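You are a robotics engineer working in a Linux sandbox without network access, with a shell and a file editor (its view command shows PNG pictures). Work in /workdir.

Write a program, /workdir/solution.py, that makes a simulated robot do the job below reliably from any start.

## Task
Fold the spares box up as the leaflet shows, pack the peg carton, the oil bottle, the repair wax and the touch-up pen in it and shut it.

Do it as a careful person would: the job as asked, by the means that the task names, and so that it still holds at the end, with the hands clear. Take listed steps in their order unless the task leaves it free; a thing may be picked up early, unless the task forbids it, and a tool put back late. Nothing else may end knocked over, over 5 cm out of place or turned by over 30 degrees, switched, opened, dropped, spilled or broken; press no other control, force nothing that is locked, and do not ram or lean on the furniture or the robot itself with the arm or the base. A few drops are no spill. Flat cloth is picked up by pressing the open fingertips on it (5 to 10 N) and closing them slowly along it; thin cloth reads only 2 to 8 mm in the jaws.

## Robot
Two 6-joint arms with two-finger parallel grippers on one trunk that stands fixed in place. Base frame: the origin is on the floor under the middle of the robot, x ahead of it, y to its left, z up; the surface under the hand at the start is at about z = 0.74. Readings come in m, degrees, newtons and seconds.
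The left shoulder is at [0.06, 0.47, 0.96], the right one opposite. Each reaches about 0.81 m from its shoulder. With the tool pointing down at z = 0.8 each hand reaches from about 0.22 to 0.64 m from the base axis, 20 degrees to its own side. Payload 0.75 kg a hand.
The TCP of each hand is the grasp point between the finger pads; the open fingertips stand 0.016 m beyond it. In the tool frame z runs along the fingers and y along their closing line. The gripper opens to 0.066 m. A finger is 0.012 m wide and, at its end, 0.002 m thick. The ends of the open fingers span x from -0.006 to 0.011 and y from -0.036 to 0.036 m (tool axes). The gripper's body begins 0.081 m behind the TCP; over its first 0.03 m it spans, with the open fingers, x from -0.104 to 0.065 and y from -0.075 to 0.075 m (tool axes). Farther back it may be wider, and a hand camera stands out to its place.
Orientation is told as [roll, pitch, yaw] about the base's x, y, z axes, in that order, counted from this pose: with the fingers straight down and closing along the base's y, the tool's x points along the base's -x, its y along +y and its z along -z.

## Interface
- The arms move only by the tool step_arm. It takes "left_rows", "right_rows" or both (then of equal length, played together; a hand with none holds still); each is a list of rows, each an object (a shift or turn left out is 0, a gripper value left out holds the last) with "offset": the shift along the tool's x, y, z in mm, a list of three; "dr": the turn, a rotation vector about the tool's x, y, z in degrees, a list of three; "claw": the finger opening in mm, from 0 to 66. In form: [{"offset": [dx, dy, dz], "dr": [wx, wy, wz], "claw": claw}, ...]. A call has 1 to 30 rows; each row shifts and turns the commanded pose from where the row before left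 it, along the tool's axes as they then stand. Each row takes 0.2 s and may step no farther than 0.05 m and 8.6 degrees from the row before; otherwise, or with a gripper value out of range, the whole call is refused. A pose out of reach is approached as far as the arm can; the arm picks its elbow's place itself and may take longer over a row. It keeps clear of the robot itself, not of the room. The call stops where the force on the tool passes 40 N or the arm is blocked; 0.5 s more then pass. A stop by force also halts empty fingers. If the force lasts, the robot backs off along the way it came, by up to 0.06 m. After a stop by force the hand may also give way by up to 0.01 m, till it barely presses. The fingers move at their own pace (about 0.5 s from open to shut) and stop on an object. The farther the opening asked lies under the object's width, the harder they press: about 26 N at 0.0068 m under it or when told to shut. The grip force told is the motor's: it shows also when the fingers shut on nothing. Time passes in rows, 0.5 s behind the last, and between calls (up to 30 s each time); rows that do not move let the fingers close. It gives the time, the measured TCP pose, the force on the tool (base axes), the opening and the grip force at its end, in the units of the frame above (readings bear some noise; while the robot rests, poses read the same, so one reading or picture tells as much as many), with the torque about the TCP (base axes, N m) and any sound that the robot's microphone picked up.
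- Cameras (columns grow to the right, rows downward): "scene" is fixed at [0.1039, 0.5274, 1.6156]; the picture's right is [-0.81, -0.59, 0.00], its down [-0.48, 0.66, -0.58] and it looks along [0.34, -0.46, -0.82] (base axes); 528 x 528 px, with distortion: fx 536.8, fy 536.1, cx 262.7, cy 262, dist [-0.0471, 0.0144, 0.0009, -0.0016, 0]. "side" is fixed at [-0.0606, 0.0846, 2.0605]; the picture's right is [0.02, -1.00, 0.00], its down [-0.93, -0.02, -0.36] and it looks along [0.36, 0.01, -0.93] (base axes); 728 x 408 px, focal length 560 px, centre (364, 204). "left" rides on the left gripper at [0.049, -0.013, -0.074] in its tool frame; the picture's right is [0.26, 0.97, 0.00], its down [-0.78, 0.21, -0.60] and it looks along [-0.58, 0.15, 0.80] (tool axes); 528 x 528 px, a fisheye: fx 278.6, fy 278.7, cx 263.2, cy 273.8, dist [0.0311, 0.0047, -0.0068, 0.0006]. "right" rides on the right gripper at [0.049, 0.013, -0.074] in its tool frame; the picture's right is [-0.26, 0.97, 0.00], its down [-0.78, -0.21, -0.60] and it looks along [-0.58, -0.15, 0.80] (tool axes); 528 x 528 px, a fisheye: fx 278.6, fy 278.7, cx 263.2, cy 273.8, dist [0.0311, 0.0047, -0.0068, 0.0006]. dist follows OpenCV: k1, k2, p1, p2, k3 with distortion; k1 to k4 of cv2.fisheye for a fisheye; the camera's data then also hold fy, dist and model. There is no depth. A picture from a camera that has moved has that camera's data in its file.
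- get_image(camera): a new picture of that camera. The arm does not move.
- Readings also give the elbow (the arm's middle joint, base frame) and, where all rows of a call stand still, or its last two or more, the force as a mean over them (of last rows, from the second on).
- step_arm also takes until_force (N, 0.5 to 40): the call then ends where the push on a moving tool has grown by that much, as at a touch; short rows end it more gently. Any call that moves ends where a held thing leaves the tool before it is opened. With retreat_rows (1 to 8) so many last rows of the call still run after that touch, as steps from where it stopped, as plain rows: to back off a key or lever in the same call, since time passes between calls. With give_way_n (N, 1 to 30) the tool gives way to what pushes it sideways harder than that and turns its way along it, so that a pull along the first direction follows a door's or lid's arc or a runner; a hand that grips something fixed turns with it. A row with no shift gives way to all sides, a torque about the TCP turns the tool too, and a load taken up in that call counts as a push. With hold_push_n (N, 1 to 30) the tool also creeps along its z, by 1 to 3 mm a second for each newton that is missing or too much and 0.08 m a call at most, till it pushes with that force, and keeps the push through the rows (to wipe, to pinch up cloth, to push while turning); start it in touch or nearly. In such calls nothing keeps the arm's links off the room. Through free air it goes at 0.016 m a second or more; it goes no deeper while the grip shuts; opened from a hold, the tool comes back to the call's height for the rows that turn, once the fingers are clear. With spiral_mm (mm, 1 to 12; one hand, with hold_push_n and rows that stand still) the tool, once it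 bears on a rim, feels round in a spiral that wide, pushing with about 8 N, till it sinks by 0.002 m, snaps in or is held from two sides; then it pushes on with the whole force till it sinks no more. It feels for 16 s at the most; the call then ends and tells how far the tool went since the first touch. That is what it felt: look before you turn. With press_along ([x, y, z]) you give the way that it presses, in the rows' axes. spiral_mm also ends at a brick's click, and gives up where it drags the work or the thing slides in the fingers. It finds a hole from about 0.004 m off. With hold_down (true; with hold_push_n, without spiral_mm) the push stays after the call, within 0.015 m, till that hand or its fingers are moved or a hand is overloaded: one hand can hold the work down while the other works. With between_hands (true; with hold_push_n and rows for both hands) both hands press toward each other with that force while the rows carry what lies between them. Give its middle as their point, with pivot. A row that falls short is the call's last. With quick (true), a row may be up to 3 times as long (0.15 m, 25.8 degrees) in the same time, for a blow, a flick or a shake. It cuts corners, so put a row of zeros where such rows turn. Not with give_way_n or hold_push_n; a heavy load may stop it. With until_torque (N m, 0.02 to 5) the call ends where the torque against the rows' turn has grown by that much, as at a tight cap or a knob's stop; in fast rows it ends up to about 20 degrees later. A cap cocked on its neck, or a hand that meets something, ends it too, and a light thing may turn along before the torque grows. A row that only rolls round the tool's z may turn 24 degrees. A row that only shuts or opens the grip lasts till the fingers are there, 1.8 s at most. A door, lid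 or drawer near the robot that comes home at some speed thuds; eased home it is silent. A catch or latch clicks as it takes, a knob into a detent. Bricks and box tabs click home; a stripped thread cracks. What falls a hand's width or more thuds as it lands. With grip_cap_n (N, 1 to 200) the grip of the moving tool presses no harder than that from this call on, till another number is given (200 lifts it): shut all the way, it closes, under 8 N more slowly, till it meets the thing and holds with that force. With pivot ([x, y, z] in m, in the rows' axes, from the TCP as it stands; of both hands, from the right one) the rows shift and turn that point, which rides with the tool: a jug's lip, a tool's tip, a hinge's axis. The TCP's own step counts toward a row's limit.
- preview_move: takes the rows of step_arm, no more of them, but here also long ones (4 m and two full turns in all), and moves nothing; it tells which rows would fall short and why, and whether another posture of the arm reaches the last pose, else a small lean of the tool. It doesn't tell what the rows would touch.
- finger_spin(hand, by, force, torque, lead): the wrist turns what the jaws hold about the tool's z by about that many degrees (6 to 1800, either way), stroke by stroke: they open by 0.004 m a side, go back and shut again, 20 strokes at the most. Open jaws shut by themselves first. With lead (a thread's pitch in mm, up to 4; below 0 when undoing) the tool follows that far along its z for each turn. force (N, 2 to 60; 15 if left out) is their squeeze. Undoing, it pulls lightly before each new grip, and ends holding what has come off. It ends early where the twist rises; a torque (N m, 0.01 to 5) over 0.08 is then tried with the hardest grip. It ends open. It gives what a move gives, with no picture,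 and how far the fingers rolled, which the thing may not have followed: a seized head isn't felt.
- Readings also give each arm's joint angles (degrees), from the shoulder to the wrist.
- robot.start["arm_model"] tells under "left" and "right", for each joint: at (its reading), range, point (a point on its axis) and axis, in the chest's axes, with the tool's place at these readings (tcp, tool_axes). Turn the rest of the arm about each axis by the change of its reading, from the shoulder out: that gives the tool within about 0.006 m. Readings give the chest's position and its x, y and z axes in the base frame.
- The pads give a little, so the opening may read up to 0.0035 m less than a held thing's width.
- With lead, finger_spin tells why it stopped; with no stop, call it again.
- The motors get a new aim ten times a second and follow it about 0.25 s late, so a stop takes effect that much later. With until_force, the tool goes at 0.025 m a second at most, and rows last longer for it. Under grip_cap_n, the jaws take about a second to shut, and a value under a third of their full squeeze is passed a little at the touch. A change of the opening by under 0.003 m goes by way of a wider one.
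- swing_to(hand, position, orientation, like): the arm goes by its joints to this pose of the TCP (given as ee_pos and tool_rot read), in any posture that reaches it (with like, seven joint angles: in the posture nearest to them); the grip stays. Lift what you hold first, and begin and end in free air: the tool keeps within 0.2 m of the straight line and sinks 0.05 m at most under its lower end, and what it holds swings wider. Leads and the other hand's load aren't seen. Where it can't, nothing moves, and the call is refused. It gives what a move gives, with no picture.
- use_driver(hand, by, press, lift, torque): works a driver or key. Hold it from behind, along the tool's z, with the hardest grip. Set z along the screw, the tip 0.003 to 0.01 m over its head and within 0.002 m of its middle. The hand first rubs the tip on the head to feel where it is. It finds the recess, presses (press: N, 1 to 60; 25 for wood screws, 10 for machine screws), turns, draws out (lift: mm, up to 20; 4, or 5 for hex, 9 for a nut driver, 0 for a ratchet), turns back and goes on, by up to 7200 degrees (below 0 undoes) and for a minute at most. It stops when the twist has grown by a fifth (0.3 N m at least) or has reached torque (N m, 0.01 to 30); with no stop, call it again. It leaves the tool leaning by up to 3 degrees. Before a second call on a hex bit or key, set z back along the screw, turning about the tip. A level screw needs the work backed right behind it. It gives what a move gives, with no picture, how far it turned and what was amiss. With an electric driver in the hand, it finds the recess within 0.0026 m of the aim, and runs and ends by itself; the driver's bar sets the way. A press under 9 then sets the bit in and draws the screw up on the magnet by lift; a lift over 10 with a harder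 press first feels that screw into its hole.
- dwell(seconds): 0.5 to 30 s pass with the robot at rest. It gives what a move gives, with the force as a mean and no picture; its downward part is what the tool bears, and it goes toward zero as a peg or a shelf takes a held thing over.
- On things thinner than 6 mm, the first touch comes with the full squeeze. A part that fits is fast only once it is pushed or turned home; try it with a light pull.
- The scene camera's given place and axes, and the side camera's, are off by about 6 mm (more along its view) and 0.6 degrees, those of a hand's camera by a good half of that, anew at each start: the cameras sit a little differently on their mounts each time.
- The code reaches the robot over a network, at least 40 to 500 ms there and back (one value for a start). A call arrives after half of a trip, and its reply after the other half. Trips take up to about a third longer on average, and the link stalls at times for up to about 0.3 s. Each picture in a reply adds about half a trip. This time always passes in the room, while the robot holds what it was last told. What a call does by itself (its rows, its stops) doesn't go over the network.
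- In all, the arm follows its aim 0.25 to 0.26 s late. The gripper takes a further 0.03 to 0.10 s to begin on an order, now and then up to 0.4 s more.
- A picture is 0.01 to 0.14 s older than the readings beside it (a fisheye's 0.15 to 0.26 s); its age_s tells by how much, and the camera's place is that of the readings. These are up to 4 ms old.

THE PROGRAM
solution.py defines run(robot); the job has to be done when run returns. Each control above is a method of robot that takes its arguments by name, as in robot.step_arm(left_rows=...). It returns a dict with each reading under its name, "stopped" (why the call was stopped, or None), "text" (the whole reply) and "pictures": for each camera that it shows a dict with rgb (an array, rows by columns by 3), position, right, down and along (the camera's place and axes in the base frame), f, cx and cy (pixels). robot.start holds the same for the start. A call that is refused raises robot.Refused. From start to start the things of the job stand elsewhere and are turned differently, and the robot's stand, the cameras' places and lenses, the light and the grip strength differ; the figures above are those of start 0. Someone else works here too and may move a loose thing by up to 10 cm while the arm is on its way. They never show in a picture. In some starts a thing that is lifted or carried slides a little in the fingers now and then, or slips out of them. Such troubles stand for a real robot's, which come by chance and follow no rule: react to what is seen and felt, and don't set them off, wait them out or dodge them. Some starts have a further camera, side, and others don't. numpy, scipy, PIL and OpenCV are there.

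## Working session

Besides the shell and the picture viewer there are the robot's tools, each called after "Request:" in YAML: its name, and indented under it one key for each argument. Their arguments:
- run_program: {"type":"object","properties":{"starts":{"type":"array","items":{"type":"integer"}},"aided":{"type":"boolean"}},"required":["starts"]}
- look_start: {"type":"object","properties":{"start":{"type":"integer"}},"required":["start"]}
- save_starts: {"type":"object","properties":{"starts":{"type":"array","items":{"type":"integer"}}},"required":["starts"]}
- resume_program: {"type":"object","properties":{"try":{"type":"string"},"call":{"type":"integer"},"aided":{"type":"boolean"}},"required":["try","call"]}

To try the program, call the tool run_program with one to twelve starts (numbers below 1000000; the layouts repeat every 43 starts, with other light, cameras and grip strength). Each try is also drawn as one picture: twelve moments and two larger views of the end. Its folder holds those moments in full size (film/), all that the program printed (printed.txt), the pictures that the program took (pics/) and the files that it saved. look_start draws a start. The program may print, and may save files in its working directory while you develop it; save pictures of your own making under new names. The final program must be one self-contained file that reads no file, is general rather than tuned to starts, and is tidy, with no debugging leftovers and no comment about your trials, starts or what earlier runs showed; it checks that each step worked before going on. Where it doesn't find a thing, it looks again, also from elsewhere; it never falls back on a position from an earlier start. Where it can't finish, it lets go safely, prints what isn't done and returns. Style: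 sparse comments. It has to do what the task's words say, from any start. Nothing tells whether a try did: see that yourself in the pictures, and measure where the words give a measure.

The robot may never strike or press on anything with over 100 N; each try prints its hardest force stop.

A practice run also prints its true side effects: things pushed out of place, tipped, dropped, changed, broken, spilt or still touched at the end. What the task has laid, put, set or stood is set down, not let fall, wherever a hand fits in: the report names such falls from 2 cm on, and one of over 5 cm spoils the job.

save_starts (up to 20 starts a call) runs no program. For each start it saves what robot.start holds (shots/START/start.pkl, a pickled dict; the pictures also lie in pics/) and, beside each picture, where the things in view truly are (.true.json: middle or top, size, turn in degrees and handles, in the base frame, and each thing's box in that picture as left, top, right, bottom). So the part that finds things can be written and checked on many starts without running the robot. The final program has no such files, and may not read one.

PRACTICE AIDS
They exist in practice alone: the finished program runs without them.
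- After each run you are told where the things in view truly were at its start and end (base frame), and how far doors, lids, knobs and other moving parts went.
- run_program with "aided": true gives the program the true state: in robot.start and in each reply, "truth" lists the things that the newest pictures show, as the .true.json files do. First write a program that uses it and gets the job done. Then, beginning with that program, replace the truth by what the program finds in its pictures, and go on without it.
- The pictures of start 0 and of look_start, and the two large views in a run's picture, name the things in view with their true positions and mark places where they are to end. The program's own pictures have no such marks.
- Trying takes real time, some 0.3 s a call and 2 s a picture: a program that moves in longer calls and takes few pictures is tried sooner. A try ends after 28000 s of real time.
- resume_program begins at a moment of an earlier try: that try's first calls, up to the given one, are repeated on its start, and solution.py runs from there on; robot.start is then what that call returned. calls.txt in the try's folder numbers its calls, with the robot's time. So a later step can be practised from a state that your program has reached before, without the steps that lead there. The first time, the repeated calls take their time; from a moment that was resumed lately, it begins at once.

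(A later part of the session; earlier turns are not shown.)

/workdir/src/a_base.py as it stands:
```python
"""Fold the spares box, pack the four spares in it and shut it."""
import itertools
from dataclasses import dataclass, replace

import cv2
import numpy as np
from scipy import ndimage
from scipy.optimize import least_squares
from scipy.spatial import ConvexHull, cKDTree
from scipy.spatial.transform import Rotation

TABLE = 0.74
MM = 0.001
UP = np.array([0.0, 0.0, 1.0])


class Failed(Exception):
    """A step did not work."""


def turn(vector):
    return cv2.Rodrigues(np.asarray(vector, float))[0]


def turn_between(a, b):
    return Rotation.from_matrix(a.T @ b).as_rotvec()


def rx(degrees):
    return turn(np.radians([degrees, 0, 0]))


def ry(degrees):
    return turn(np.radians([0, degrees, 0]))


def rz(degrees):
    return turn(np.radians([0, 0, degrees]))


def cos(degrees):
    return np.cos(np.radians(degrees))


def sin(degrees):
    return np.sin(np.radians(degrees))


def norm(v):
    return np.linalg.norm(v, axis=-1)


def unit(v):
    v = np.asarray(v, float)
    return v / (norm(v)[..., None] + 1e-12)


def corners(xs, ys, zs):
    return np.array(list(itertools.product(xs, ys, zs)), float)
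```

```bash
cd /workdir; cat src/f_steps.py dev/truth_eyes.py dev/main.py dev/main1.py dev/mk.sh
```

```text
class Job:
    def __init__(self, robot):
        self.rig = Rig(robot)
        self.left, self.right = self.rig.arms
        self.eyes = Eyes(self.rig)
        self.move = self.rig.move

    @property
    def box(self):
        return self.eyes.box

    def hand(self, arm, lean, tilt=0, spin=0):
        """Axes of a hand that leans to its own side, tilts to the far side and closes along the box's x."""
        return self.box.axes @ ry(tilt) @ rx(-arm.side * lean) @ rz(spin - arm.side * 90) @ DOWN

    def corner(self, axes, claw=0, toward=(0, 0, 0)):
        """From the lowest corner of the fingertip that lies that way to the middle between the tips."""
        return (axes[:, 0] * np.clip(axes[2, 0] * 20, -1, 1) * 5.5
                - axes[:, 1] * np.sign(axes[:, 1] @ self.box.axes @ toward) * claw / 2) * MM

    def holds(self, arm, x, y, leans, tilts, force):
        plans = []
        for lean, tilt in itertools.product(leans, tilts):
            axes = self.hand(arm, lean, tilt)
            spot = self.box.at(x, y, CARD) + self.corner(axes)
            plans.append([Way(spot + 0.03 * UP, axes, 0), Way(spot, pace=8), Way(push=-force * UP, rows=2)])
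        return plans

    def hold(self, arm, x, y, leans=(42, 35, 50, 25), tilts=(-10, -25, 0, -35), force=15):
        plans = self.holds(arm, x, y, leans, tilts, force)
        self.move({arm: plans[self.rig.begin(arm, plans)][1:]})

    def leave(self, *arms, back=0.06):
        """Ease off, then draw the hands up and to their own sides."""
        plan = {}
        for arm in arms:
            tip = arm.pose()[0]
            arm.trim = np.zeros(6)
            top = np.array([max(tip[0], 0.27), tip[1] + back * arm.side, max(tip[2] + 0.03, CRUISE - 0.03)])
            plan[arm] = [Way(tip, rows=2), Way(tip + 0.02 * UP, pace=10), Way(top)]
        self.move(plan)

    def drag(self, spots, goal):
        """Press on the flat card and slide it to the goal; it takes two hands to turn it."""
        start = self.box
        for arm, y in spots.items():
            self.hold(arm, 0, y, leans=(30, 40, 20) if arm is self.left else (0, 10, -10, 20), tilts=(0, -15), force=7)
        plan = {}
        for arm in spots:
            tip = start.local(arm.aim()[0])
            line = [Box(*(np.array([start.x, start.y, start.yaw]) * (1 - t) + np.array(goal) * t), {}).at(*tip)
                    for t in np.linspace(0, 1, 13)]
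            plan[arm] = [Way(b, push=4 * unit(b - a) - 7 * UP)
                         for a, b in zip(line, line[1:])]
        self.move(plan)
        self.eyes.say('drag')
        for _ in range(3):
            if max(norm((arm.aim()[0] - arm.pose()[0])[:2]) for arm in spots) < 0.006:
                break
            for arm in spots:
                self.rig.correct(arm, np.eye(3)[:2], 2)
            self.move({arm: [Way(push=arm.push)] for arm in spots})
            self.eyes.say('drag')
        self.leave(*spots)
        self.eyes.look()

    def square_up(self, goal):
        for _ in range(6):
            box = self.box
            if abs(box.yaw - goal[2]) > 5 and box.y < goal[1] + 0.02:
                self.drag({self.left: 145, self.right: -215}, (goal[0], box.y, goal[2]))
            elif np.hypot(box.x - goal[0], box.y - goal[1]) > 0.01:
                self.drag({self.right: -50}, (goal[0], goal[1], box.yaw))
            else:
                return

    def swing(self, axes, claw, pivot, out, radius, angle, inward=0.0, onward=0.0):
        """A fingertip at a panel that stands at that angle about a crease, pushing toward and round it."""
        radial, tangent = np.array(out) * cos(angle) + UP * sin(angle), UP * cos(angle) - np.array(out) * sin(angle)
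        return Way(self.box.at(*(pivot + radial * radius)) + self.corner(axes, claw, out), axes, claw,
                   self.box.axes @ (onward * tangent - inward * radial), pace=10)

    def raise_edge(self, arm, hands, pivot, out, reach, tops, force):
        """Push a fingertip against the card's edge and swing it up, each time from deeper under it."""
        holder, plans = self.rig.other(arm), []
        for axes in hands:
            at = lambda *a: self.swing(axes, OPEN, np.array([*pivot, -1]), out, *a)
            outside = at(reach + 7, 0)
            ways = [replace(outside, at=outside.at + 0.03 * UP)]
            for top in tops:
                ways += [replace(outside, pace=6), replace(at(reach, 0, force), rows=5),
                         replace(at(reach, 0, force), rows=2),
                         *[at(reach, angle, force, 280 / reach) for angle in (1, 2, *range(4, top + 1, 4))],
                         *[replace(at(reach, angle, force * 0.6), pace=20) for angle in range(top - 8, 7, -8)],
                         replace(at(reach + 8, 6), rows=3)]
            plans.append(ways)
        ways = plans[self.rig.begin(arm, plans)]
        self.move({arm: ways[1:6+tops[0]//4], holder: [Way(push=holder.push, rows=5),
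                                           Way(push=holder.push + self.box.axes @ out * force / 2, rows=5)]})
        self.eyes.say('up')
        self.move({arm: ways[6+tops[0]//4:]})
        self.leave(arm)

    def tilt_blank(self, arm, s):
        """Hold one side wall flat and raise the opposite edge, so that the crease between takes a set."""
        holder = self.rig.other(arm)
        self.hold(holder, -s * 112, 0, tilts=(-10 * s, -20 * s, 0))
        self.eyes.look()
        hands = [self.hand(arm, lean, s * scoop) for scoop in (8, 5) for lean in (28, 20, 36, 12, 44)]
        flat = self.box.folds.get(f'{SIDE[s]} side', 0) < 5
        self.raise_edge(arm, hands, (-s * HALF_X, 0), (s, 0, 0), 2 * HALF_X + WALL, (24, 40)[not flat:], 7 if flat else 4)
        self.leave(holder)
        self.eyes.look()
        self.eyes.say('tilted')

    def ease_front(self):
        L = self.left
        hands = [self.hand(L, 8, tilt, spin) for tilt in (-15, -25, -35) for spin in (-90, 90)]
        self.raise_edge(L, hands, (0, HALF_Y), (0, 1, 0), 99.2, (20, 48), 7)
        self.eyes.look()
        self.eyes.say('eased')

    def curl_front(self):
        """Raise the front wall and curl its top over, leaving the left hand pressing on it."""
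        L, plans = self.left, []
        rest = self.box.folds.get('front', 0)
        stages = np.array([[rest, 0, -3, 0], [40, 4, -3.5, 0.5], [60, 8, -3.5, 0], [85, 14, -4, -2], [93, 28, -2.5, -6],
                           [93, 42, -1, -7], [92, 52, 0, -7]])
        for lean, tilt in itertools.product((42, 50, 35), (-20, -30, -10)):
            axes = self.hand(L, lean, tilt)
            face = self.box.axes @ [0, sin(lean - 22), cos(lean - 22)]
            ways = []
            for front, curl, push_y, push_z in ndimage.zoom(stages, (19 / 7, 1), order=1):
                box = self.box.folded({'front': front, 'rim': curl, 'inner': curl})
                slope = box.frames()['inner'][0][:, 1] if front + 2 * curl > 112 - lean else face
                ways.append(Way(box.on('inner', -50, 177, -1.5) - 0.016 * slope + axes[:, 0] * 0.0055, axes, 0,
                                self.box.axes @ [0, push_y, push_z], pace=10))
            outside = Way(ways[0].at + self.box.axes @ [0, 0.012, 0], axes, 0, pace=10)
            plans.append([replace(outside, at=outside.at + 0.04 * UP), outside, *ways])
        ways = plans[self.rig.begin(L, plans)]
        for part in (ways[1:6], ways[6:12], ways[12:15], ways[15:18], ways[18:]):
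            self.move({L: part})
            self.eyes.say('curl')

    def lock_front(self):
        """Take the curled top between the right fingers and squeeze its tabs home."""
        L, R, plans = self.left, self.right, []
        self.leave(R, back=0.02)
        for x, tilt, spin in itertools.product((35, 50), (0, 10, -10), (-90, 90)):
            axes = self.hand(R, 3, tilt, spin)
            ways = []
            for curl in (52, 58, 64, 69, 74, 79, 84):
                inner = self.box.local(self.box.folded({'front': 90, 'rim': curl, 'inner': curl}).on('inner', x, 163, -1.5))
                claw = HALF_Y + 2 - inner[1]
                ways.append(Way(self.box.at(x, inner[1] + claw / 2, inner[2]), axes, claw,
                                -8 * sin(2 * curl) * UP, rows=2))
            first = Way(ways[0].at + self.box.axes @ [0, 0.008, 0], axes, ways[0].claw + 16, pace=8)
            plans.append([replace(first, at=first.at + 0.03 * UP), first, *ways])
        ways = plans[self.rig.begin(R, plans)]
        self.eyes.say('over')
        self.move({R: ways[1:3]})
        self.eyes.say('taken')
        self.leave(L)
        self.eyes.say('left')
        for part in (ways[3:5], ways[5:7], ways[7:]):
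            self.move({R: part})
            self.eyes.say('roll')
        self.move({R: [Way(ways[-1].at + self.box.axes @ [0, 0.003, 0], claw=0, rows=4)]})
        self.eyes.say(f'squeeze {R.width:.1f}')
        self.move({R: [Way(claw=30, rows=2)]})
        self.eyes.say('open')

    def fold_side(self, arm, s):
        pivot, out = np.array([s * HALF_X, 8 * arm.side, 0]), (s, 0, 0)
        plans = []
        for scoop, lean in itertools.product((14, 8, 5), (28, 20, 36, 12, 44)):
            at = lambda *a: self.swing(self.hand(arm, lean, s * scoop), OPEN, pivot, out, *a)
            outside = at(WALL + 8, 0)
            plans.append([replace(outside, at=outside.at + 0.03 * UP), replace(outside, pace=6),
                          replace(at(44, 0, 3), rows=3),
                          *[at(np.interp(angle, (0, 45), (43, 35)), angle, np.interp(angle, (20, 60), (3, 0)),
                               np.interp(angle, (0, 30, 120, 140), (2, 5, 7, 9))) for angle in range(7, 141, 7)],
                          replace(at(38, 100), rows=3), at(40, 70), at(45, 45)])
        ways = plans[self.rig.begin(arm, plans)]
        self.move({arm: ways[1:6]})
        self.eyes.say('bite')
        self.move({arm: ways[6:-3]})
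        self.eyes.say('over')
        self.move({arm: ways[-3:]})
        self.leave(arm, back=0.02)
        self.eyes.look()
        self.eyes.say('side')

    def fold_ear(self, arm, s):
        end = arm.side
        name = f"{SIDE[s]} {'front' if end > 0 else 'back'} ear"
        plans, side = [], self.box.folds[f'{SIDE[s]} side']
        for tilt, lean in itertools.product((0, -12, 12, -25), (30, 20, 40, 10, 50)):
            axes = self.hand(arm, lean, tilt)

            def at(angle, force=0.0):
                box = self.box.folded({name: angle, f'{SIDE[s]} side': np.interp(angle, (-28, 30), (side, 85))})
                return Way(box.on(name, s * 121, end * 107, -4), axes, 0, box.frames()[name][0][:, 2] * force)
            outside = at(-28)
            plans.append([replace(outside, at=outside.at + 0.035 * UP), replace(outside, pace=12),
                          *[at(angle, np.interp(angle, (-20, 10, 130), (0, 1.5, 2.5))) for angle in range(-15, 136, 10)],
                          replace(at(100), rows=2), at(70), at(50)])
        ways = plans[self.rig.begin(arm, plans)]
        self.move({arm: ways[1:-3]})
        self.eyes.say('over')
        self.move({arm: ways[-3:]})
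        self.leave(arm, back=0.02)
        self.eyes.look()
        self.eyes.say('ear')

    def walls(self):
        L, R = self.left, self.right
        self.tilt_blank(R, 1)
        self.tilt_blank(L, -1)
        self.hold(L, 0, 30)
        self.eyes.look()
        self.fold_side(R, 1)
        self.leave(L)
        self.hold(R, 0, -30, tilts=(0, 10, -10))
        self.eyes.look()
        self.fold_side(L, -1)
        self.fold_ear(L, -1)
        self.fold_ear(L, 1)
        self.leave(R)
        self.hold(L, 0, 20, leans=(35, 42, 25), tilts=(0, -10, -20))
        self.eyes.look()
        self.fold_ear(R, 1)
        self.fold_ear(R, -1)
        self.leave(L)


import pickle, os
TN={'front':'front wall','rim':'wall top','inner':'inner wall','back':'back wall','lid':'lid','flap':'lid flap'}
for a_,b_ in(('far','left'),('near','right')):
    TN.update({f'{a_} side':f'{b_} side',f'{a_} front ear':f'{b_} front ear',f'{a_} back ear':f'{b_} back ear',f'{a_} wing':f'{b_} lid wing'})
NT={'spares box '+v:k for k,v in TN.items()}
OFF={(0.347,0.444):dict(right=[0.2,0.2,-0.3,-0.2,0,1.0],left=[-0.9,-0.4,0.3,2.7,-0.2,-1.4]),
 (0.385,0.216):dict(right=[-1.7,-0.5,0.3,4.8,0.5,2.7],left=[-0.5,-0.2,0,2.4,-0.7,2]),
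 (0.4022, 0.2062):dict(right=[-0.6,0.2,-0.5,1.2,1.8,-3],left=[-1,-0.1,0.3,3.1,-0.5,-0.4]),
 (0.3743, 0.3402):dict(right=[0,.2,-.4,1,.1,2],left=[-2.3,-.1,-.1,5,1.5,-.3])}
np.set_printoptions(precision=3,suppress=True,linewidth=160)
I_=lambda v:','.join(str(int(round(x))) for x in v)
class Eyes:
    def __init__(s,rig):
        s.rig=rig; s.box=Box(0,0,0,{}); s.things={}; s.take(rig.robot.start); s.shown={}; s.log=[]
        s.local=getattr(type(rig.robot),'local',False); s.edge=rig.robot.edge if s.local else .185
        if s.local:
            for a in rig.arms: a.error=rig.robot.err[a.name]; a.take_over()
        if not s.local:
            k=min(OFF,key=lambda k:norm(rig.left.tcp[:2]-k)) if rig.robot.start['time']<1 else list(OFF)[3]; s.edge=[.185,.285,.235,.185][list(OFF).index(k)]
            for a in rig.arms: a.error=np.radians(OFF[k][a.name])*[-a.side,1,1,-a.side,1,-a.side]; a.take_over()
        rig.obstacles=cKDTree([[s.edge+.38+z*.5,y,.74+z] for y in np.arange(-.55,.1,.008) for z in np.arange(0,.28,.008)])
    def take(s,r):
        for t in r['truth']:
            s.things[t['name']]=t
            if t['name']=='spares box': s.box=Box(*t['centre'][:2],t['yaw']%360-180,dict(s.box.folds)); s.tilt=t['tilt']
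            elif t['name'] in NT: s.box.folds[NT[t['name']]]=t['now']
            elif 'now' in t: print('??',t['name'])
    def look(s,cams=('left','right')):
        for c in cams:
            g=s.rig.robot.get_image(camera=c); s.take(g)
        return s.box
    def say(s,tag):
        b0=s.box; s.take(s.rig.last); b=s.box; s.box=b0; R=s.rig
        ch={k:v for k,v in b.folds.items() if abs(v-s.shown.get(k,0))>1.5}; s.shown.update(ch)
        print(f"{R.last['time']:.0f} {tag}|L{I_(b.local(R.left.pose()[0]))} F{I_(R.left.force)}|R{I_(b.local(R.right.pose()[0]))} F{I_(R.right.force)}|B{I_([b.x*1e3,b.y*1e3,b.yaw,s.tilt])}",' '.join((''.join(w[0] for w in k.split()) if ' ' in k else k)+str(int(round(v))) for k,v in ch.items()),R.heard,R.robot.contacts() if s.local and os.environ.get('C') else '')
        R.heard=''


def run(robot):
    j=Job(robot); j.eyes.look(); L,R=j.left,j.right
    j.hold(R,0,-5,leans=(35,42,25),tilts=(0,10,-10)); j.eyes.look()
    j.ease_front()
    if j.box.folds['front']<10: return
    j.curl_front(); j.eyes.look(('right',)); j.lock_front(); j.leave(R); j.eyes.look(); j.eyes.say('end')
def run(robot):
    j=Job(robot); j.eyes.look()
    j.square_up((max(.397,j.eyes.edge+.155),float(os.environ.get('Y',-.11)),0)); j.eyes.look(); j.eyes.say('square')
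    j.walls()
    print(j.eyes.things.get('spares box leaflet'))
cd /workdir; cat src/a_base.py src/b_box.py src/c_arm.py src/d_rig.py dev/truth_eyes.py src/f_*.py dev/main.py > solution.py
```

```bash
cd /workdir; cat dev/sim.py dev/loc.py dev/film.py
```

```text
"""local replica (my own model from measurements)"""
import sys,numpy as np,mujoco,cv2,pickle,copy,json,glob
sys.path.insert(0,'/workdir/dev')
import u
from scipy.spatial.transform import Rotation as Rot
import types
G=types.ModuleType('G'); sys.modules['G']=G
exec(''.join(open(f'/workdir/src/{f}.py').read() for f in('a_base','b_box','c_arm')),G.__dict__)
PAN=G.PANELS
TN={'front':'front wall','rim':'wall top','inner':'inner wall','back':'back wall','lid':'lid','flap':'lid flap'}
for a,b in(('far','left'),('near','right')):
    TN.update({f'{a} side':f'{b} side',f'{a} front ear':f'{b} front ear',f'{a} back ear':f'{b} back ear',f'{a} wing':f'{b} lid wing'})
LEN={'front':185,'rim':178,'inner':178,'back':185,'lid':175,'flap':164,'side':147,'ear':43,'wing':130}
PAR=dict(mu_f=.75,mu_t=.5,mu_c=.4,fr=1.,ks={},lim={})
S=lambda v:' '.join('%.5f'%x for x in np.ravel(v))
ITEMS={'peg carton':('box',(.033,.022,.013),.04),'oil bottle':('box',(.041,.017,.013),.06),'repair wax':('cylinder',(.026,.0115),.04),'touch-up pen':('box',(.046,.009,.008),.015)}
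def build(n,box,P):
    t=u.truth(n); L=[x for f in glob.glob(f'/workdir/shots/{n}/pics/*.true.json') for x in json.load(open(f))['things'] if x['name']=='screw-in leg']
    o=np.min([x['centre'] for x in L],0); e=o[0]-.075; ry=o[1]-.76
    A=[];W=[];ACT=[];EQ=[]
    W.append(f'<geom name="table" type="box" pos="{e+.4} {ry+.8} .72" size=".4 .8 .02" friction="{P["mu_t"]}" rgba=".3 .45 .3 1" contype="1" conaffinity="14"/>')
    W.append(f'<geom name="platform" type="box" pos=".03 0 .815" size=".14 .6 .015" rgba=".15 .15 .15 1" contype="1" conaffinity="14"/>')
    W.append(f'<geom name="leaflet" type="box" pos="{e+.38+.15*np.sin(.47)} {ry+.24} {.74+.15*np.cos(.47)}" euler="0 .47 0" size=".002 .21 .15" rgba=".9 .9 .9 1" contype="1" conaffinity="14"/>')
    for i,(a,b) in enumerate([(0,0),(.09,0),(0,.087),(.09,.087)]): W.append(f'<geom name="leg{i}" type="cylinder" pos="{o[0]+a} {o[1]+b} .787" size=".032 .047" rgba=".2 .2 .25 1" contype="1" conaffinity="14"/>')
    for k,(ty,sz,m) in ITEMS.items(): W.append(f'<body name="{k}" pos="{t[k]["centre"][0]} {t[k]["centre"][1]} {.74+sz[-1]}" euler="0 0 {np.radians(t[k]["yaw"])}"><freejoint/><geom name="{k}" type="{ty}" size="{S(sz)}" mass="{m}" friction=".4" rgba=".3 .4 .8 1" contype="2" conaffinity="15"/></body>')
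    def panel(k):
        par,pt,out,poly=PAN[k]; v=[[x/1e3,y/1e3,z] for x,y in poly for z in(-.0015,.0015)]; p=np.array(poly)/1e3
        shape=f'type="mesh" mesh="{k}"'
        if len(p)==4 and len(set(p[:,0]))==2: shape=f'type="box" pos="{S(p.mean(0))} 0" size="{S(np.ptp(p,axis=0)/2)} .0015"'
        else: A.append(f'<mesh name="{k}" vertex="{S(v)}"/>')
        g=f'<geom name="{k}" {shape} density="170" friction="{P["mu_c"]}" rgba=".75 .55 .35 1" contype="2" conaffinity="15"/>'
        if par is None: h=f'<body name="{k}" pos="{box[0]} {box[1]} .7415" euler="0 0 {np.radians(box[2])}"><joint type="free" armature="2e-5"/>'
        else: h=f'<body name="{k}"><joint name="{k}" pos="{pt[0]/1e3} {pt[1]/1e3} 0" axis="{out[1]} {-out[0]} 0" range="-1 {np.radians(P["lim"].get(k,147))}" armature="5e-5" damping=".01" stiffness=".5" solreflimit=".004 1"/>'
        return h+g+''.join(panel(c) for c in PAN if PAN[c][0]==k and 'tab' not in c)+'</body>'
    W.append(panel('base'))
    for h,s,ct in(('left',1,4),('right',-1,8)):
        parts=[p+G.TIP+[0,0,G.HAND] for p in G.hand_parts(s,0)]; nm=['f1','f2','rail','motor','neck','d405','cam','wrist']
        for k,p in zip(nm,parts): A.append(f'<mesh name="{h}_{k}" vertex="{S(p)}"/>')
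        ge=lambda k:f'<geom name="{h}_{k}" type="mesh" mesh="{h}_{k}" mass=".08" friction="{P["mu_f"]}" rgba="{.35 if s>0 else .25} .25 {.25 if s>0 else .4} 1" contype="{ct}" conaffinity="{15-ct}"/>'
        x=''
        for i,(pos,ax) in enumerate(zip([f'.06 {.47*s} .96','0 0 0','.0595 0 .3','0 0 .3','0 0 0','0 0 0'],'zyyzyz')):
            kp=G.STIFFNESS[i]
            x+=f'<body name="{h}{i}" pos="{pos}" gravcomp="1"><joint name="{h}{i}" axis="{"0 0 1" if ax=="z" else "0 1 0"}" damping="{kp*.12}" armature="{kp*.0015}" frictionloss="{G.FRICTION[i]*kp*P["fr"]}" solimpfriction=".98 .98 .001"/>'
            if i==2: x+=f'<geom name="{h}_fore" type="cylinder" fromto="0 0 0 0 0 .27" size=".025" mass=".5" rgba=".3 .3 .3 1" contype="{ct}" conaffinity="{15-ct}"/>'
            elif i<5: x+='<inertial pos="0 0 0" mass=".1" diaginertia=".001 .001 .001"/>'
            ACT.append(f'<position joint="{h}{i}" kp="{kp}"/>')
        x+=''.join(ge(k) for k in nm[2:])
        for k,sg in(('f1',1),('f2',-1)): x+=f'<body name="{h}{k}" gravcomp="1"><joint name="{h}{k}" type="slide" axis="0 {sg} 0" range="0 .033" damping="100" armature=".25" solreflimit=".004 1"/>{ge(k)}</body>'
        W.append(x+'</body>'*6); EQ.append(f'<joint joint1="{h}f1" joint2="{h}f2" solref=".004 1"/>'); ACT.append(f'<position joint="{h}f1" kp="15000" forcerange="-52 52"/>')
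    return f'<mujoco><compiler angle="radian"/><option timestep=".002" cone="elliptic" impratio="10" integrator="implicitfast" noslip_iterations="0"><flag multiccd="enable"/></option><default><geom solref=".004 1" solimp=".97 .995 .001"/></default><asset>{"".join(A)}</asset><worldbody>{"".join(W)}</worldbody><equality>{"".join(EQ)}</equality><actuator>{"".join(ACT)}</actuator></mujoco>',e
class Sim:
    class Refused(Exception): pass
    local=True
    def __init__(s,n,box=None,folds={},**par):
        s.P={**PAR,**par}; st=u.load(n); b=u.truth(n)['spares box']; box=box or [*b['centre'][:2],b['yaw']%360-180]
        xml,s.edge=build(n,box,s.P); s.m=m=mujoco.MjModel.from_xml_string(xml); s.d=d=mujoco.MjData(m); s.n=n
        s.A={h:G.Arm(h,st) for h in('left','right')}; s.err={};s.q={};s.c={};s.claw={}
        for h,a in s.A.items():
            s.err[h]=np.radians(s.P.get('err',{}).get(h,[0]*6))*[-a.side,1,1,-a.side,1,-a.side]; s.q[h]=a.angles.copy(); t,R,_=a.forward(a.angles); s.c[h]=(t-R@G.TIP,R); s.claw[h]=66
            for i in range(6): d.joint(f'{h}{i}').qpos[0]=a.angles[i]+s.err[h][i]
            d.joint(h+'f1').qpos[0]=d.joint(h+'f2').qpos[0]=.033
        s.H=list(TN); s.jq=np.array([m.joint(k).qposadr[0] for k in s.H]); s.ji=np.array([m.joint(k).id for k in s.H]); s.len=np.array([LEN[k.split()[-1]]*s.P['ks'].get(k.split()[-1],1) for k in s.H])/147
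        s.mx=np.array([folds.get(k,(0,0))[1] for k in s.H],float); d.qpos[s.jq]=np.radians([folds.get(k,(0,0))[0] for k in s.H]); s.latched=False; s.sound=None
        s.frames=[]; s.bad={}; s.calls=0; s.ctrl(s.q); s.run(.2); s.start=s.reply(); s.start['pictures']={}
    def ctrl(s,q):
        s.d.ctrl[:]=np.concatenate([np.r_[q[h]+G.SAG+s.err[h],s.claw[h]/2000 if s.claw[h]>0 else -.004] for h in s.A])
    def ang(s): return dict(zip(s.H,np.degrees(s.d.qpos[s.jq])))
    def run(s,T,q0=None):
        m,d=s.m,s.d; n=int(round(T/.02))
        for i in range(n):
            if q0: s.ctrl({h:q0[h]+(s.q[h]-q0[h])*(i+1)/n for h in s.A})
            a=np.degrees(d.qpos[s.jq]); s.mx=np.maximum(s.mx,a); mx=np.maximum(s.mx,10); rest=.56*(mx-10)
            k=np.interp(mx,[10,37,114,135],[.13,.2,.3,.32])*s.len/np.radians(mx-rest)
            if not s.latched and a[1]+a[2]>172 and a[0]>84: s.latched=True; s.sound='a click'
            if s.latched: rest[:3]=90; k[:3]=5
            m.qpos_spring[s.jq]=np.radians(rest); m.jnt_stiffness[s.ji]=k
            mujoco.mj_step(m,d,10)
        f=np.zeros(6)
        for i,c in enumerate(d.contact):
            a,b=sorted([m.geom(c.geom1).name,m.geom(c.geom2).name],key=lambda x:'_' not in x)
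            if ('_' in a and not(a[-2:] in('f1','f2') and (b in PAN or b=='table'))) or ((a in PAN)!=(b in PAN) and '_' not in a and 'table' not in(a,b) and not s.latched):
                mujoco.mj_contactForce(m,d,i,f); s.bad[a,b]=max(s.bad.get((a,b),0),f[0])
        s.frames.append((d.time,s.calls,d.qpos.copy()))
    def contacts(s):
        m,d=s.m,s.d; f=np.zeros(6); o={}
        for i,c in enumerate(d.contact):
            a,b=m.geom(c.geom1).name,m.geom(c.geom2).name
            if 'table' in(a,b) and '_' not in a+b: continue
            mujoco.mj_contactForce(m,d,i,f); o[a+'/'+b]=o.get(a+'/'+b,0)+f[0]
        return ' '.join(f'{k}:{v:.0f}' for k,v in o.items() if v>.3).replace('left_','L').replace('right_','R')
    def reply(s):
        d=s.d; r={'stopped':None,'time':round(d.time,1),'text':''}
        for j,(h,a) in enumerate(s.A.items()):
            q=np.array([d.joint(f'{h}{i}').qpos[0] for i in range(6)])-s.err[h]; t,R,Lv=a.forward(q); sg=a.side
            r[h+'_ee_pos']=(t-R@G.TIP).round(4).tolist(); r[h+'_tool_rot']=Rot.from_matrix(R@G.DOWN).as_euler('xyz',degrees=True).round(1).tolist()
            r[h+'_joint angles']=np.insert(np.degrees(q)*[-sg,1,1,-sg,1,-sg],2,0).round(1).tolist(); r[h+'_grip_width']=d.joint(h+'f1').qpos[0]+d.joint(h+'f2').qpos[0]
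            r[h+'_force']=(-np.linalg.lstsq(Lv,d.actuator_force[j*7:j*7+6],rcond=None)[0]).round(1).tolist(); r[h+'_finger_force']=abs(d.actuator_force[j*7+6])/2; r[h+'_wrist_torque']=[0,0,0]
        def T(k,n,dy=0):
            b=d.body(k); R=b.xmat.reshape(3,3); return {'name':n,'centre':b.xpos.tolist(),'yaw':np.degrees(np.arctan2(R[1,0]-R[0,1],R[0,0]+R[1,1]))+dy,'tilt':np.degrees(np.arccos(min(1,R[2,2])))}
        r['truth']=[T('base','spares box',180)]+[T(k,k) for k in ITEMS]+[{'name':'spares box '+TN[k],'now':v} for k,v in s.ang().items()]
        if s.sound: r['sound']=s.sound; r['text']='sound: a click'; s.sound=None
        return r
    def step_arm(s,left_rows=None,right_rows=None,grip_cap_n=None,**kw):
        s.calls+=1; rows={h:v for h,v in(('left',left_rows),('right',right_rows)) if v}; n=len(next(iter(rows.values()))); assert n<=30 and all(len(v)==n for v in rows.values()); warn=set()
        for i in range(n):
            q0=dict(s.q)
            for h,v in rows.items():
                w=v[i]; p,R=s.c[h]; p=p+R@np.array(w.get('offset',[0,0,0]))/1000; R=R@G.turn(np.radians(w.get('dr',[0,0,0]))); s.c[h]=p,R
                if grip_cap_n: s.m.actuator_forcerange[6+7*(h=='right')]=np.array([-2,2])*min(26,grip_cap_n)
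                lo,hi=G.LOW,G.HIGH; G.LOW,G.HIGH=np.radians([-175,-104,2,-175,-105,-175]),np.radians([175,70,178,175,126,175])
                q=s.A[h].inverse(p+R@G.TIP,R,s.q[h]); G.LOW,G.HIGH=lo,hi
                if q is None or abs(q-s.q[h]).max()>.8: warn.add(h+' unreachable')
                if q is not None: s.q[h]=q
                s.claw[h]=w.get('claw',s.claw[h]); V=(np.vstack(G.hand_parts(s.A[h].side,s.claw[h]))+G.TIP)@R.T+p
                if ((V[:,0]<.18)&(V[:,2]<.84)).any(): warn.add(h+' platform')
            s.run(.2,q0)
        s.run(.7)
        if s.bad or warn: print(f'   SIM call {s.calls}',*warn,*[f'{a}/{b}:{v:.0f}' for (a,b),v in s.bad.items()]); s.bad={}
        return s.reply()
    def dwell(s,seconds): s.run(seconds); return s.reply()
    def preview_move(s,**k): return {'text':''}
    def get_image(s,camera): s.run(.3); return {'truth':s.reply()['truth'],'pictures':{camera:None}}
    def draw(s,qpos,views=((-25,35),(90,0),(0,0)),size=260,span=.42,at=(0,0,.06)):
        m=s.m; d=mujoco.MjData(m); d.qpos[:]=qpos; mujoco.mj_kinematics(m,d); c=d.body('base').xpos; Rb=d.body('base').xmat.reshape(3,3); Rb=G.rz(np.degrees(np.arctan2(Rb[1,0]-Rb[0,1],Rb[0,0]+Rb[1,1]))); c=np.r_[c[:2],.74]+Rb@at; out=[]
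        for az,el in views:
            C=Rb@G.rz(az)@G.ry(el); g=(np.arange(size)-size/2)*span/size; U,V=np.meshgrid(g,g); Z=np.full(U.shape,9.); im=np.full((size,size,3),235,np.uint8)
            for i in range(m.ngeom):
                ge=m.geom(i); z=ge.size; ty=ge.type[0]
                if el<20 and(ge.name in('platform','leaflet') or ge.name[:3]=='leg'): continue
                if ty==7: k=ge.dataid[0]; v=m.mesh_vert[m.mesh_vertadr[k]:m.mesh_vertadr[k]+m.mesh_vertnum[k]]
                elif ty==6: v=G.corners(*[(-a,a) for a in z])
                else: v=np.array([[z[0]*G.cos(a),z[0]*G.sin(a),b] for a in range(0,360,30) for b in(-z[1],z[1])])
                v=(v@d.geom_xmat[i].reshape(3,3).T+d.geom_xpos[i]-c)@C*[1,-1,-1]
                lo=np.clip((v[:,1:].min(0)/span+.5)*size,0,size).astype(int); hi=np.clip((v[:,1:].max(0)/span+.5)*size+2,0,size).astype(int)
                if (hi<=lo).any(): continue
                E=np.unique(G.ConvexHull(v).equations.round(6),axis=0); E[abs(E[:,0])<1e-6,0]=1e-6; sl=np.s_[lo[1]:hi[1],lo[0]:hi[0]]
                t=-(U[sl][...,None]*E[:,1]+V[sl][...,None]*E[:,2]+E[:,3])/E[:,0]; fr=E[:,0]<0; k=t[...,fr].argmax(-1); a=t[...,fr].max(-1); b=t[...,~fr].min(-1)
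                ok=(a<b)&(a<Z[sl]); sh=.55+.5*np.clip(E[fr,:3]@G.unit([-.6,-.35,-.7]),0,1)
                Z[sl][ok]=a[ok]; im[sl][ok]=np.clip(sh[k[ok]][:,None]*ge.rgba[:3]*(400 if '_' in ge.name else 255),0,255)
            im[cv2.dilate(Z,np.ones((2,2)))-Z>.012]//=2; out.append(im)
        return np.vstack(out)
    def film(s,times,path='/workdir/v/a.png',cols=6,**k):
        T=np.array([f[0] for f in s.frames]); ims=[]
        for t in times:
            f=s.frames[abs(T-t).argmin()]; im=s.draw(f[2],**k); cv2.putText(im,'%.1f c%d'%f[:2],(3,14),0,.45,(200,0,0),1); ims.append(im)
        while len(ims)%cols and len(ims)>cols: ims.append(ims[0]*0)
        cv2.imwrite(path,np.vstack([np.hstack(ims[i:i+cols]) for i in range(0,len(ims),cols)])[...,::-1])
import os,sys,time,traceback; os.system('sh /workdir/dev/mk.sh')
from sim import *
M=types.ModuleType('M'); sys.modules['M']=M; exec(compile(open('/workdir/solution.py').read(),'/workdir/solution.py','exec'),M.__dict__)
def go(s,f=None):
    t=time.time()
    try: (f or M.run)(s)
    except Exception: print(''.join(traceback.format_exc().splitlines(True)[-9:]))
    print('real',round(time.time()-t),'sim',round(s.d.time),'calls',s.calls); pickle.dump((s.n,s.frames),open('/tmp/frames.pkl','wb'))
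F1={f'{a} {b}':(72,138) for a in('far','near') for b in('side','front ear','back ear')}
F2={**{k:(90 if 'back' not in k else 72,138) for k in F1},'front':(90,95),'rim':(90,90),'inner':(90,90)}
if __name__=='__main__': go(Sim(int(sys.argv[1]),err=list(M.OFF.values())[3],**eval('dict(%s)'%''.join(sys.argv[2:]))))
from sim import *
n,f=pickle.load(open('/tmp/frames.pkl','rb')); s=Sim(n); s.frames=f; s.film(eval(sys.argv[1]),**eval('dict(%s)'%(sys.argv[2] if len(sys.argv)>2 else '')))
```

```bash
cd /workdir; cat dev/u.py dev/fit0.py dev/mont.py; ls runs; ls runs/022_start16; ls runs/022_start16/film; tail -5 runs/022_start16/calls.txt
```

```text
import json,glob,os,pickle,numpy as np,cv2
from PIL import Image
def load(s): return pickle.load(open(f'/workdir/shots/{s}/start.pkl','rb'))
def truth(s):
    th={}
    for f in glob.glob(f'/workdir/shots/{s}/pics/*.true.json'):
        for t in json.load(open(f))['things']: th[t['name']]=t
    return th
def loadpic(path):
    p=json.load(open(path.replace('.png','.json')))
    for k in ['position','right','down','along','dist']:
        if k in p: p[k]=np.array(p[k],float)
    p['rgb']=np.array(Image.open(path).convert('RGB'))
    return p
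def project(p,P):
    P=np.asarray(P,float); d=P-p['position']
    x,y,z=d@p['right'],d@p['down'],d@p['along']
    m=p.get('model'); k=p.get('dist')
    if m=='fisheye':
        r=np.hypot(x,y)+1e-12; t=np.arctan2(r,z); t2=t*t
        td=t*(1+t2*(k[0]+t2*(k[1]+t2*(k[2]+t2*k[3])))); a,b=x/r*td,y/r*td
    else:
        a,b=x/z,y/z
        if k is not None:
            r2=a*a+b*b; f=1+r2*(k[0]+r2*(k[1]+r2*k[4]))
            a,b=a*f+2*k[2]*a*b+k[3]*(r2+2*a*a),b*f+k[2]*(r2+2*b*b)+2*k[3]*a*b
    return np.stack([p['f']*a+p['cx'],p.get('fy',p['f'])*b+p['cy']],-1)
def rect(p,c,yaw,xr,yr,z,res):
    xs=np.arange(xr[0],xr[1],res); ys=np.arange(yr[0],yr[1],res)
    Y,X=np.meshgrid(ys,xs); a=np.radians(yaw)
    P=np.stack([c[0]+X*np.cos(a)-Y*np.sin(a),c[1]+X*np.sin(a)+Y*np.cos(a),np.full_like(X,z)],-1)
    uv=project(p,P).astype(np.float32)
    return cv2.remap(p['rgb'],uv[...,0],uv[...,1],cv2.INTER_CUBIC)
from u import *; from kin import *; from lib0 import *
from scipy.optimize import least_squares
from scipy.ndimage import map_coordinates
half=[(0,-175.8),(31,-175.8),(35,-178.6),(65,-178.6),(69,-175.8),(85.8,-175.8),(88.8,-131.4),(88.8,-124.8),(92.5,-124.8),(94.5,-124.8),(94.5,-131.7),(127.5,-131.7),(137.6,-112.5),(137.6,-73.3),(139.8,-73.3),(139.8,73.3),(137.6,73.3),(137.6,109),(128,127.2),(94.5,127.2),(87.7,130),(96,132),(104,138),(116,151),(127.2,172),(127.2,245),(87.7,259.5),(87.7,267),(82,267),(71,307)]
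OUT=np.array(half+[(-x,y) for x,y in half[:0:-1]])/1000
def samples(poly,step=.004,minlen=.012):
    P=[];N=[];I=[]
    for i,(a,b) in enumerate(zip(poly,np.roll(poly,-1,0))):
        L=np.linalg.norm(b-a)
        if L<minlen: continue
        n=max(1,int((L-.004)/step)); d=(b-a)/L
        for t in (np.arange(n)+.5)/n: P.append(a+d*(.002+t*(L-.004))); N.append([d[1],-d[0]]); I.append(i)
    return np.array(P),np.array(N),np.array(I)
def moved(p,x,c):
    q=dict(p); R=rodr(x[3:]); q['position']=c+R@(p['position']-c)+x[:3]
    for k in('right','down','along'): q[k]=R@p[k]
    return q
def feat(rgb):
    f=cv2.GaussianBlur(rgb.astype(np.float32),(0,0),.7); return (f[...,0]-f[...,1]),f.sum(2)/3
def fit(p,c,yaw,tcp,out=OUT,x0=None):
    P,N,I=samples(out); a=np.radians(yaw); R=np.array([[np.cos(a),-np.sin(a)],[np.sin(a),np.cos(a)]])
    P=np.c_[P@R.T+c[:2],np.full(len(P),.743)]; N=np.c_[N@R.T,np.zeros(len(N))]
    F,V=feat(p['rgb']); x=np.zeros(6) if x0 is None else x0
    for rad in ([30,30,20,14,8,5,4,4] if x0 is None else [4,4]):
        q=moved(p,x,tcp); P[:,2]=np.where(((q['position']-P)*N).sum(1)>0,.740,.743)
        uv=project(q,P); t=project(q,P+np.cross(N,[0,0,1])*.001)-uv; n=np.c_[t[:,1],-t[:,0]]; n/=np.linalg.norm(n,axis=1)[:,None]
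        n*=np.sign(((project(q,P+N*.001)-uv)*n).sum(1))[:,None]
        s=np.arange(-rad-3,rad+3.1,.5); S=uv[:,None]+n[:,None]*s[None,:,None]
        f=map_coordinates(F,[S[...,1],S[...,0]],order=1,cval=0); v=map_coordinates(V,[S[...,1],S[...,0]],order=1,cval=0)
        g=f[:,4:-8]-f[:,8:-4]; fi=f[:,:-12]/(v[:,:-12]+5); fo=f[:,12:]/(v[:,12:]+5)
        g=np.where((fi>.12)&(fo<-.03)&(v[:,12:]>30)&(v[:,:-12]>45),g,0)
        k=g.argmax(1); ok=g.max(1)>8; ar=np.arange(len(k))
        W=np.stack([f[ar,k+6+j] for j in range(-6,7)],1); w=(W-W[:,-1:])/(W[:,:1]-W[:,-1:]+1e-6)
        d=s[6:-6][k]+(w.sum(1)-6.5)*.5
        tg=(uv+n*d[:,None])[ok]
        if ok.sum()<20: return None
        def res(x): return np.r_[((project(moved(p,x,tcp),P[ok])-tg)*n[ok]).sum(1),x[:3]/.01,x[3:]/.08]
        sol=least_squares(res,x,loss='cauchy',f_scale=max(.5,rad/6),x_scale=[.001]*3+[.01]*3,max_nfev=15); x=sol.x
    r=res(x)[:-6]; sc=((project(q,P+N*.001)-uv)*n).sum(1)[ok]
    return x,r,I[ok],P[ok],-r/sc,sol.jac[:-6].T@sol.jac[:-6]
if __name__=='__main__':
    np.set_printoptions(precision=1)
    acc=[];RES={}
    for s in [0,9,11,16]:
        L=pickle.load(open(f'/workdir/runs/003_start{s}/log.pkl','rb'))
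        for i,e in enumerate(L):
            if e['tag']!='pic': continue
            c,yaw,_=boxpose(e); h=e['cam']; tcp,Rt=pose(e['r'],h)
            o=fit(e['pic'],np.array(c),yaw,tcp)
            if o is None: continue
            x,r=o[:2]; RES[s,i]=o; continue
            if 0: print(s,h,x[:3]*1000,np.degrees(x[3:]),'tool',np.degrees(Rt.T@x[3:]),len(r),np.median(abs(r)).round(2),o[5][:3]*1000)
            if np.median(abs(r))<.5 and len(r)>120:
                im=rect(moved(e['pic'],x,tcp),c,yaw,(-.15,.15),(-.19,.32),.743,.0003).astype(np.float32)
                im[im.sum(2)<150]=np.nan
                if s==9 and len(acc)<14: acc.append(im.astype(np.float16))
    pickle.dump(RES,open('/tmp/res.pkl','wb'))
    raise SystemExit
    im=np.nan_to_num(np.nanmedian(np.array(acc),0)).astype(np.uint8)
    Image.fromarray(im).save('/workdir/v/tmpl.png')
    for x,y in OUT: cv2.circle(im,(int((y+.19)/.0003),int((x+.15)/.0003)),2,(0,0,255),-1)
    Image.fromarray(im).save('/workdir/v/a.png')
import sys
from PIL import Image, ImageDraw
out,cols,size=sys.argv[1],int(sys.argv[2]),int(sys.argv[3]); fs=sys.argv[4:]
ims=[Image.open(f).convert('RGB') for f in fs]
h=max(int(i.height*size/i.width) for i in ims)
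W=Image.new('RGB',(cols*size,((len(fs)+cols-1)//cols)*h))
for k,(i,f) in enumerate(zip(ims,fs)):
    i=i.resize((size,int(i.height*size/i.width)),Image.LANCZOS); ImageDraw.Draw(i).text((3,3),f.split('/')[-1],fill=(255,255,0))
    W.paste(i,((k%cols)*size,(k//cols)*h))
W.save(out)
002_start0
003_start0
003_start11
003_start16
003_start9
004_start16
005_start16
006_start0
007_start0
008_start0
009_start0
010_start0
011_start0
012_start0
013_start0
014_start0
015_start0
016_start9
017_start9
018_start9
019_start9
020_start16
021_start16
022_start16
calls.txt
film
film.png
pics
printed.txt
solution.py
00_0s.png
01_21s.png
02_35s.png
03_53s.png
04_73s.png
05_87s.png
06_107s.png
07_120s.png
08_146s.png
09_177s.png
10_201s.png
11_234s.png
97 227.8 s step_arm
98 230.4 s step_arm
99 230.6 s get_image
100 231.1 s get_image
101 234.2 s step_arm
```

View /workdir/start0/pics/000_scene.png

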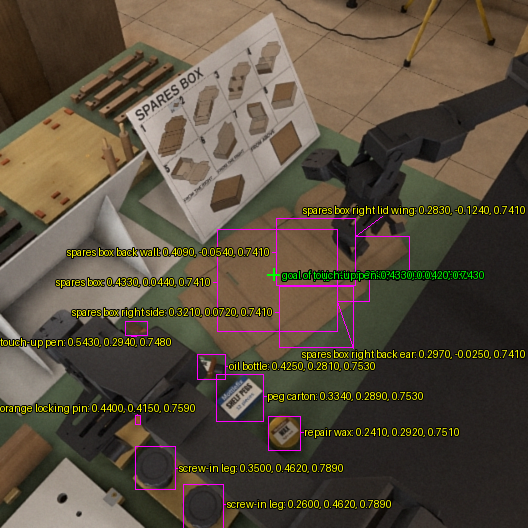

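```bash
cd /workdir; ls runs/022_start16/pics | tail -8; python3 dev/mont.py v/a.png 3 520 runs/022_start16/film/11_234s.png runs/022_start16/pics/099_left.png runs/022_start16/pics/100_right.png
```

```text
120_left.json
120_left.png
121_right.json
121_right.png
127_left.json
127_left.png
128_right.json
128_right.pngTraceback (most recent call last):
  File "/workdir/dev/mont.py", line 4, in <module>
    ims=[Image.open(f).convert('RGB') for f in fs]
         ~~~~~~~~~~^^^
    fp = builtins.open(filename, "rb")
FileNotFoundError: [Errno 2] No such file or directory: 'runs/022_start16/pics/099_left.png'
```

```bash
cd /workdir; python3 dev/mont.py v/a.png 3 520 runs/022_start16/film/11_234s.png runs/022_start16/pics/127_left.png runs/022_start16/pics/128_right.png
```

```text
(no output)
```

View /workdir/v/a.png

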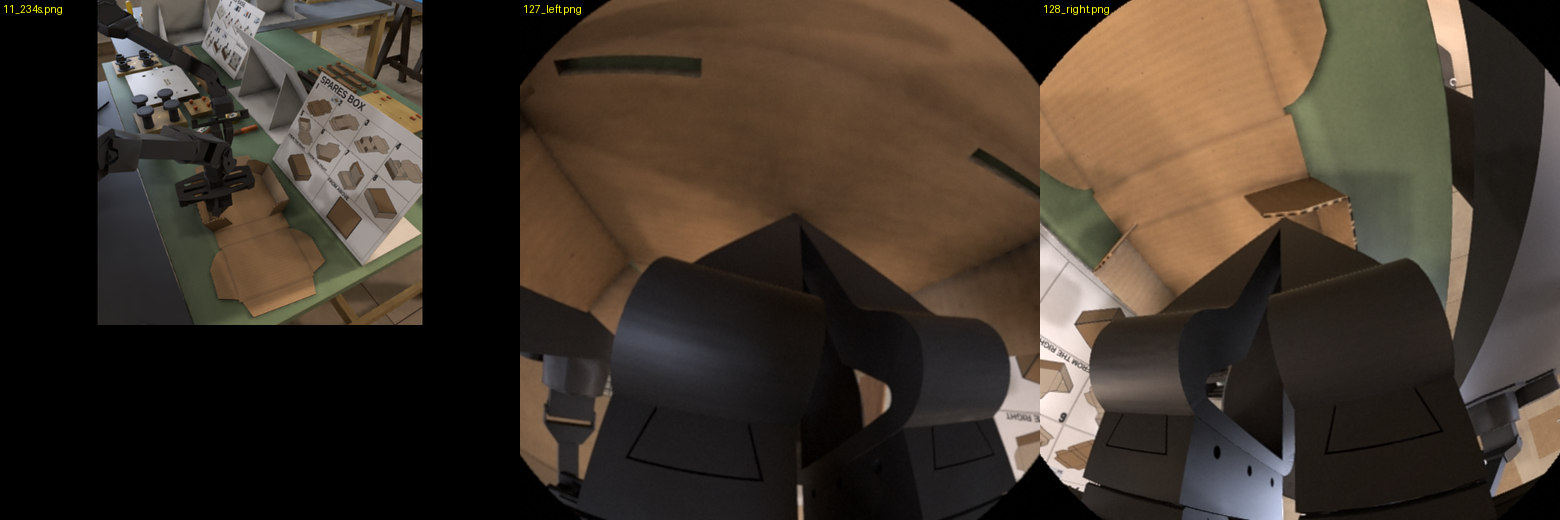

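```bash
cd /workdir; sed -i "s/<10: return/<5: return/" dev/main.py; C=1 python3 dev/loc.py 16 "box=(.399,-.109,-7),folds=F1"
```

```text
24 up|L3,137,39 F0,8,0|R0,-1,6 F-1,-4,15|B399,-109,-7,0 front11 rim8 inner8 fs72 ffe72 fbe72 ns72 nfe72 nbe72  base/Rf1:7 base/Rf2:7 inner/Lf2:7
35 eased|L-3,211,109 F2,-2,-2|R0,0,6 F0,-3,14|B399,-109,-7,0 rim2 inner0  base/Rf1:7 base/Rf2:7
45 curl|L-47,150,52 F1,3,0|R-1,1,6 F0,-2,14|B399,-109,-7,0 front33 rim12 inner8  base/Rf1:7 base/Rf2:7 inner/Lf1:3
48 curl|L-47,74,82 F0,5,4|R-1,1,6 F0,-2,14|B399,-109,-7,0 front86 rim15 fs69 ffe88 ns69 nfe88  base/Rf1:7 base/Rf2:7 front/far front ear:0 front/near front ear:0 inner/Lf1:0 inner/Lf2:4
50 curl|L-47,51,72 F-1,6,10|R-1,1,6 F0,-2,14|B399,-109,-7,0 front94 rim29 inner20 fs73 ffe104 ns73 nfe104  base/Rf1:7 base/Rf2:7 inner/far front ear:1 inner/near front ear:1 inner/Lf2:9
52 curl|L-45,44,64 F-4,11,17|R-1,1,6 F0,-2,14|B399,-110,-7,0 rim43 inner28 fs77 ffe113 ns77 nfe113  base/Rf1:7 base/Rf2:7 front/far front ear:4 front/near front ear:4 inner/far front ear:4 inner/near front ear:4 inner/Lf2:13
53 curl|L-44,43,60 F-6,12,22|R-1,1,6 F0,-2,14|B399,-110,-7,0 rim49 inner34 fs80 ns80  base/Rf1:7 base/Rf2:7 front/far front ear:4 front/near front ear:4 inner/far front ear:5 inner/near front ear:5 inner/Lf2:15
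  File "/workdir/solution.py", line 606, in lock_front
    ways = plans[self.rig.begin(R, plans)]
                 ~~~~~~~~~~~~~~^^^^^^^^^^
  File "/workdir/solution.py", line 377, in begin
    index, q = self.choose(arm, plans)
               ~~~~~~~~~~~^^^^^^^^^^^^
  File "/workdir/solution.py", line 349, in choose
    raise Failed(f'the {arm.name} hand has no free way')
M.Failed: the right hand has no free way

real 6 sim 56 calls 15
```

```bash
cd /workdir/dev; python3 film.py "[24,45,48,50,53]" "size=300,span=.3,at=(0,.05,.06)"
```

```text
(no output)
```

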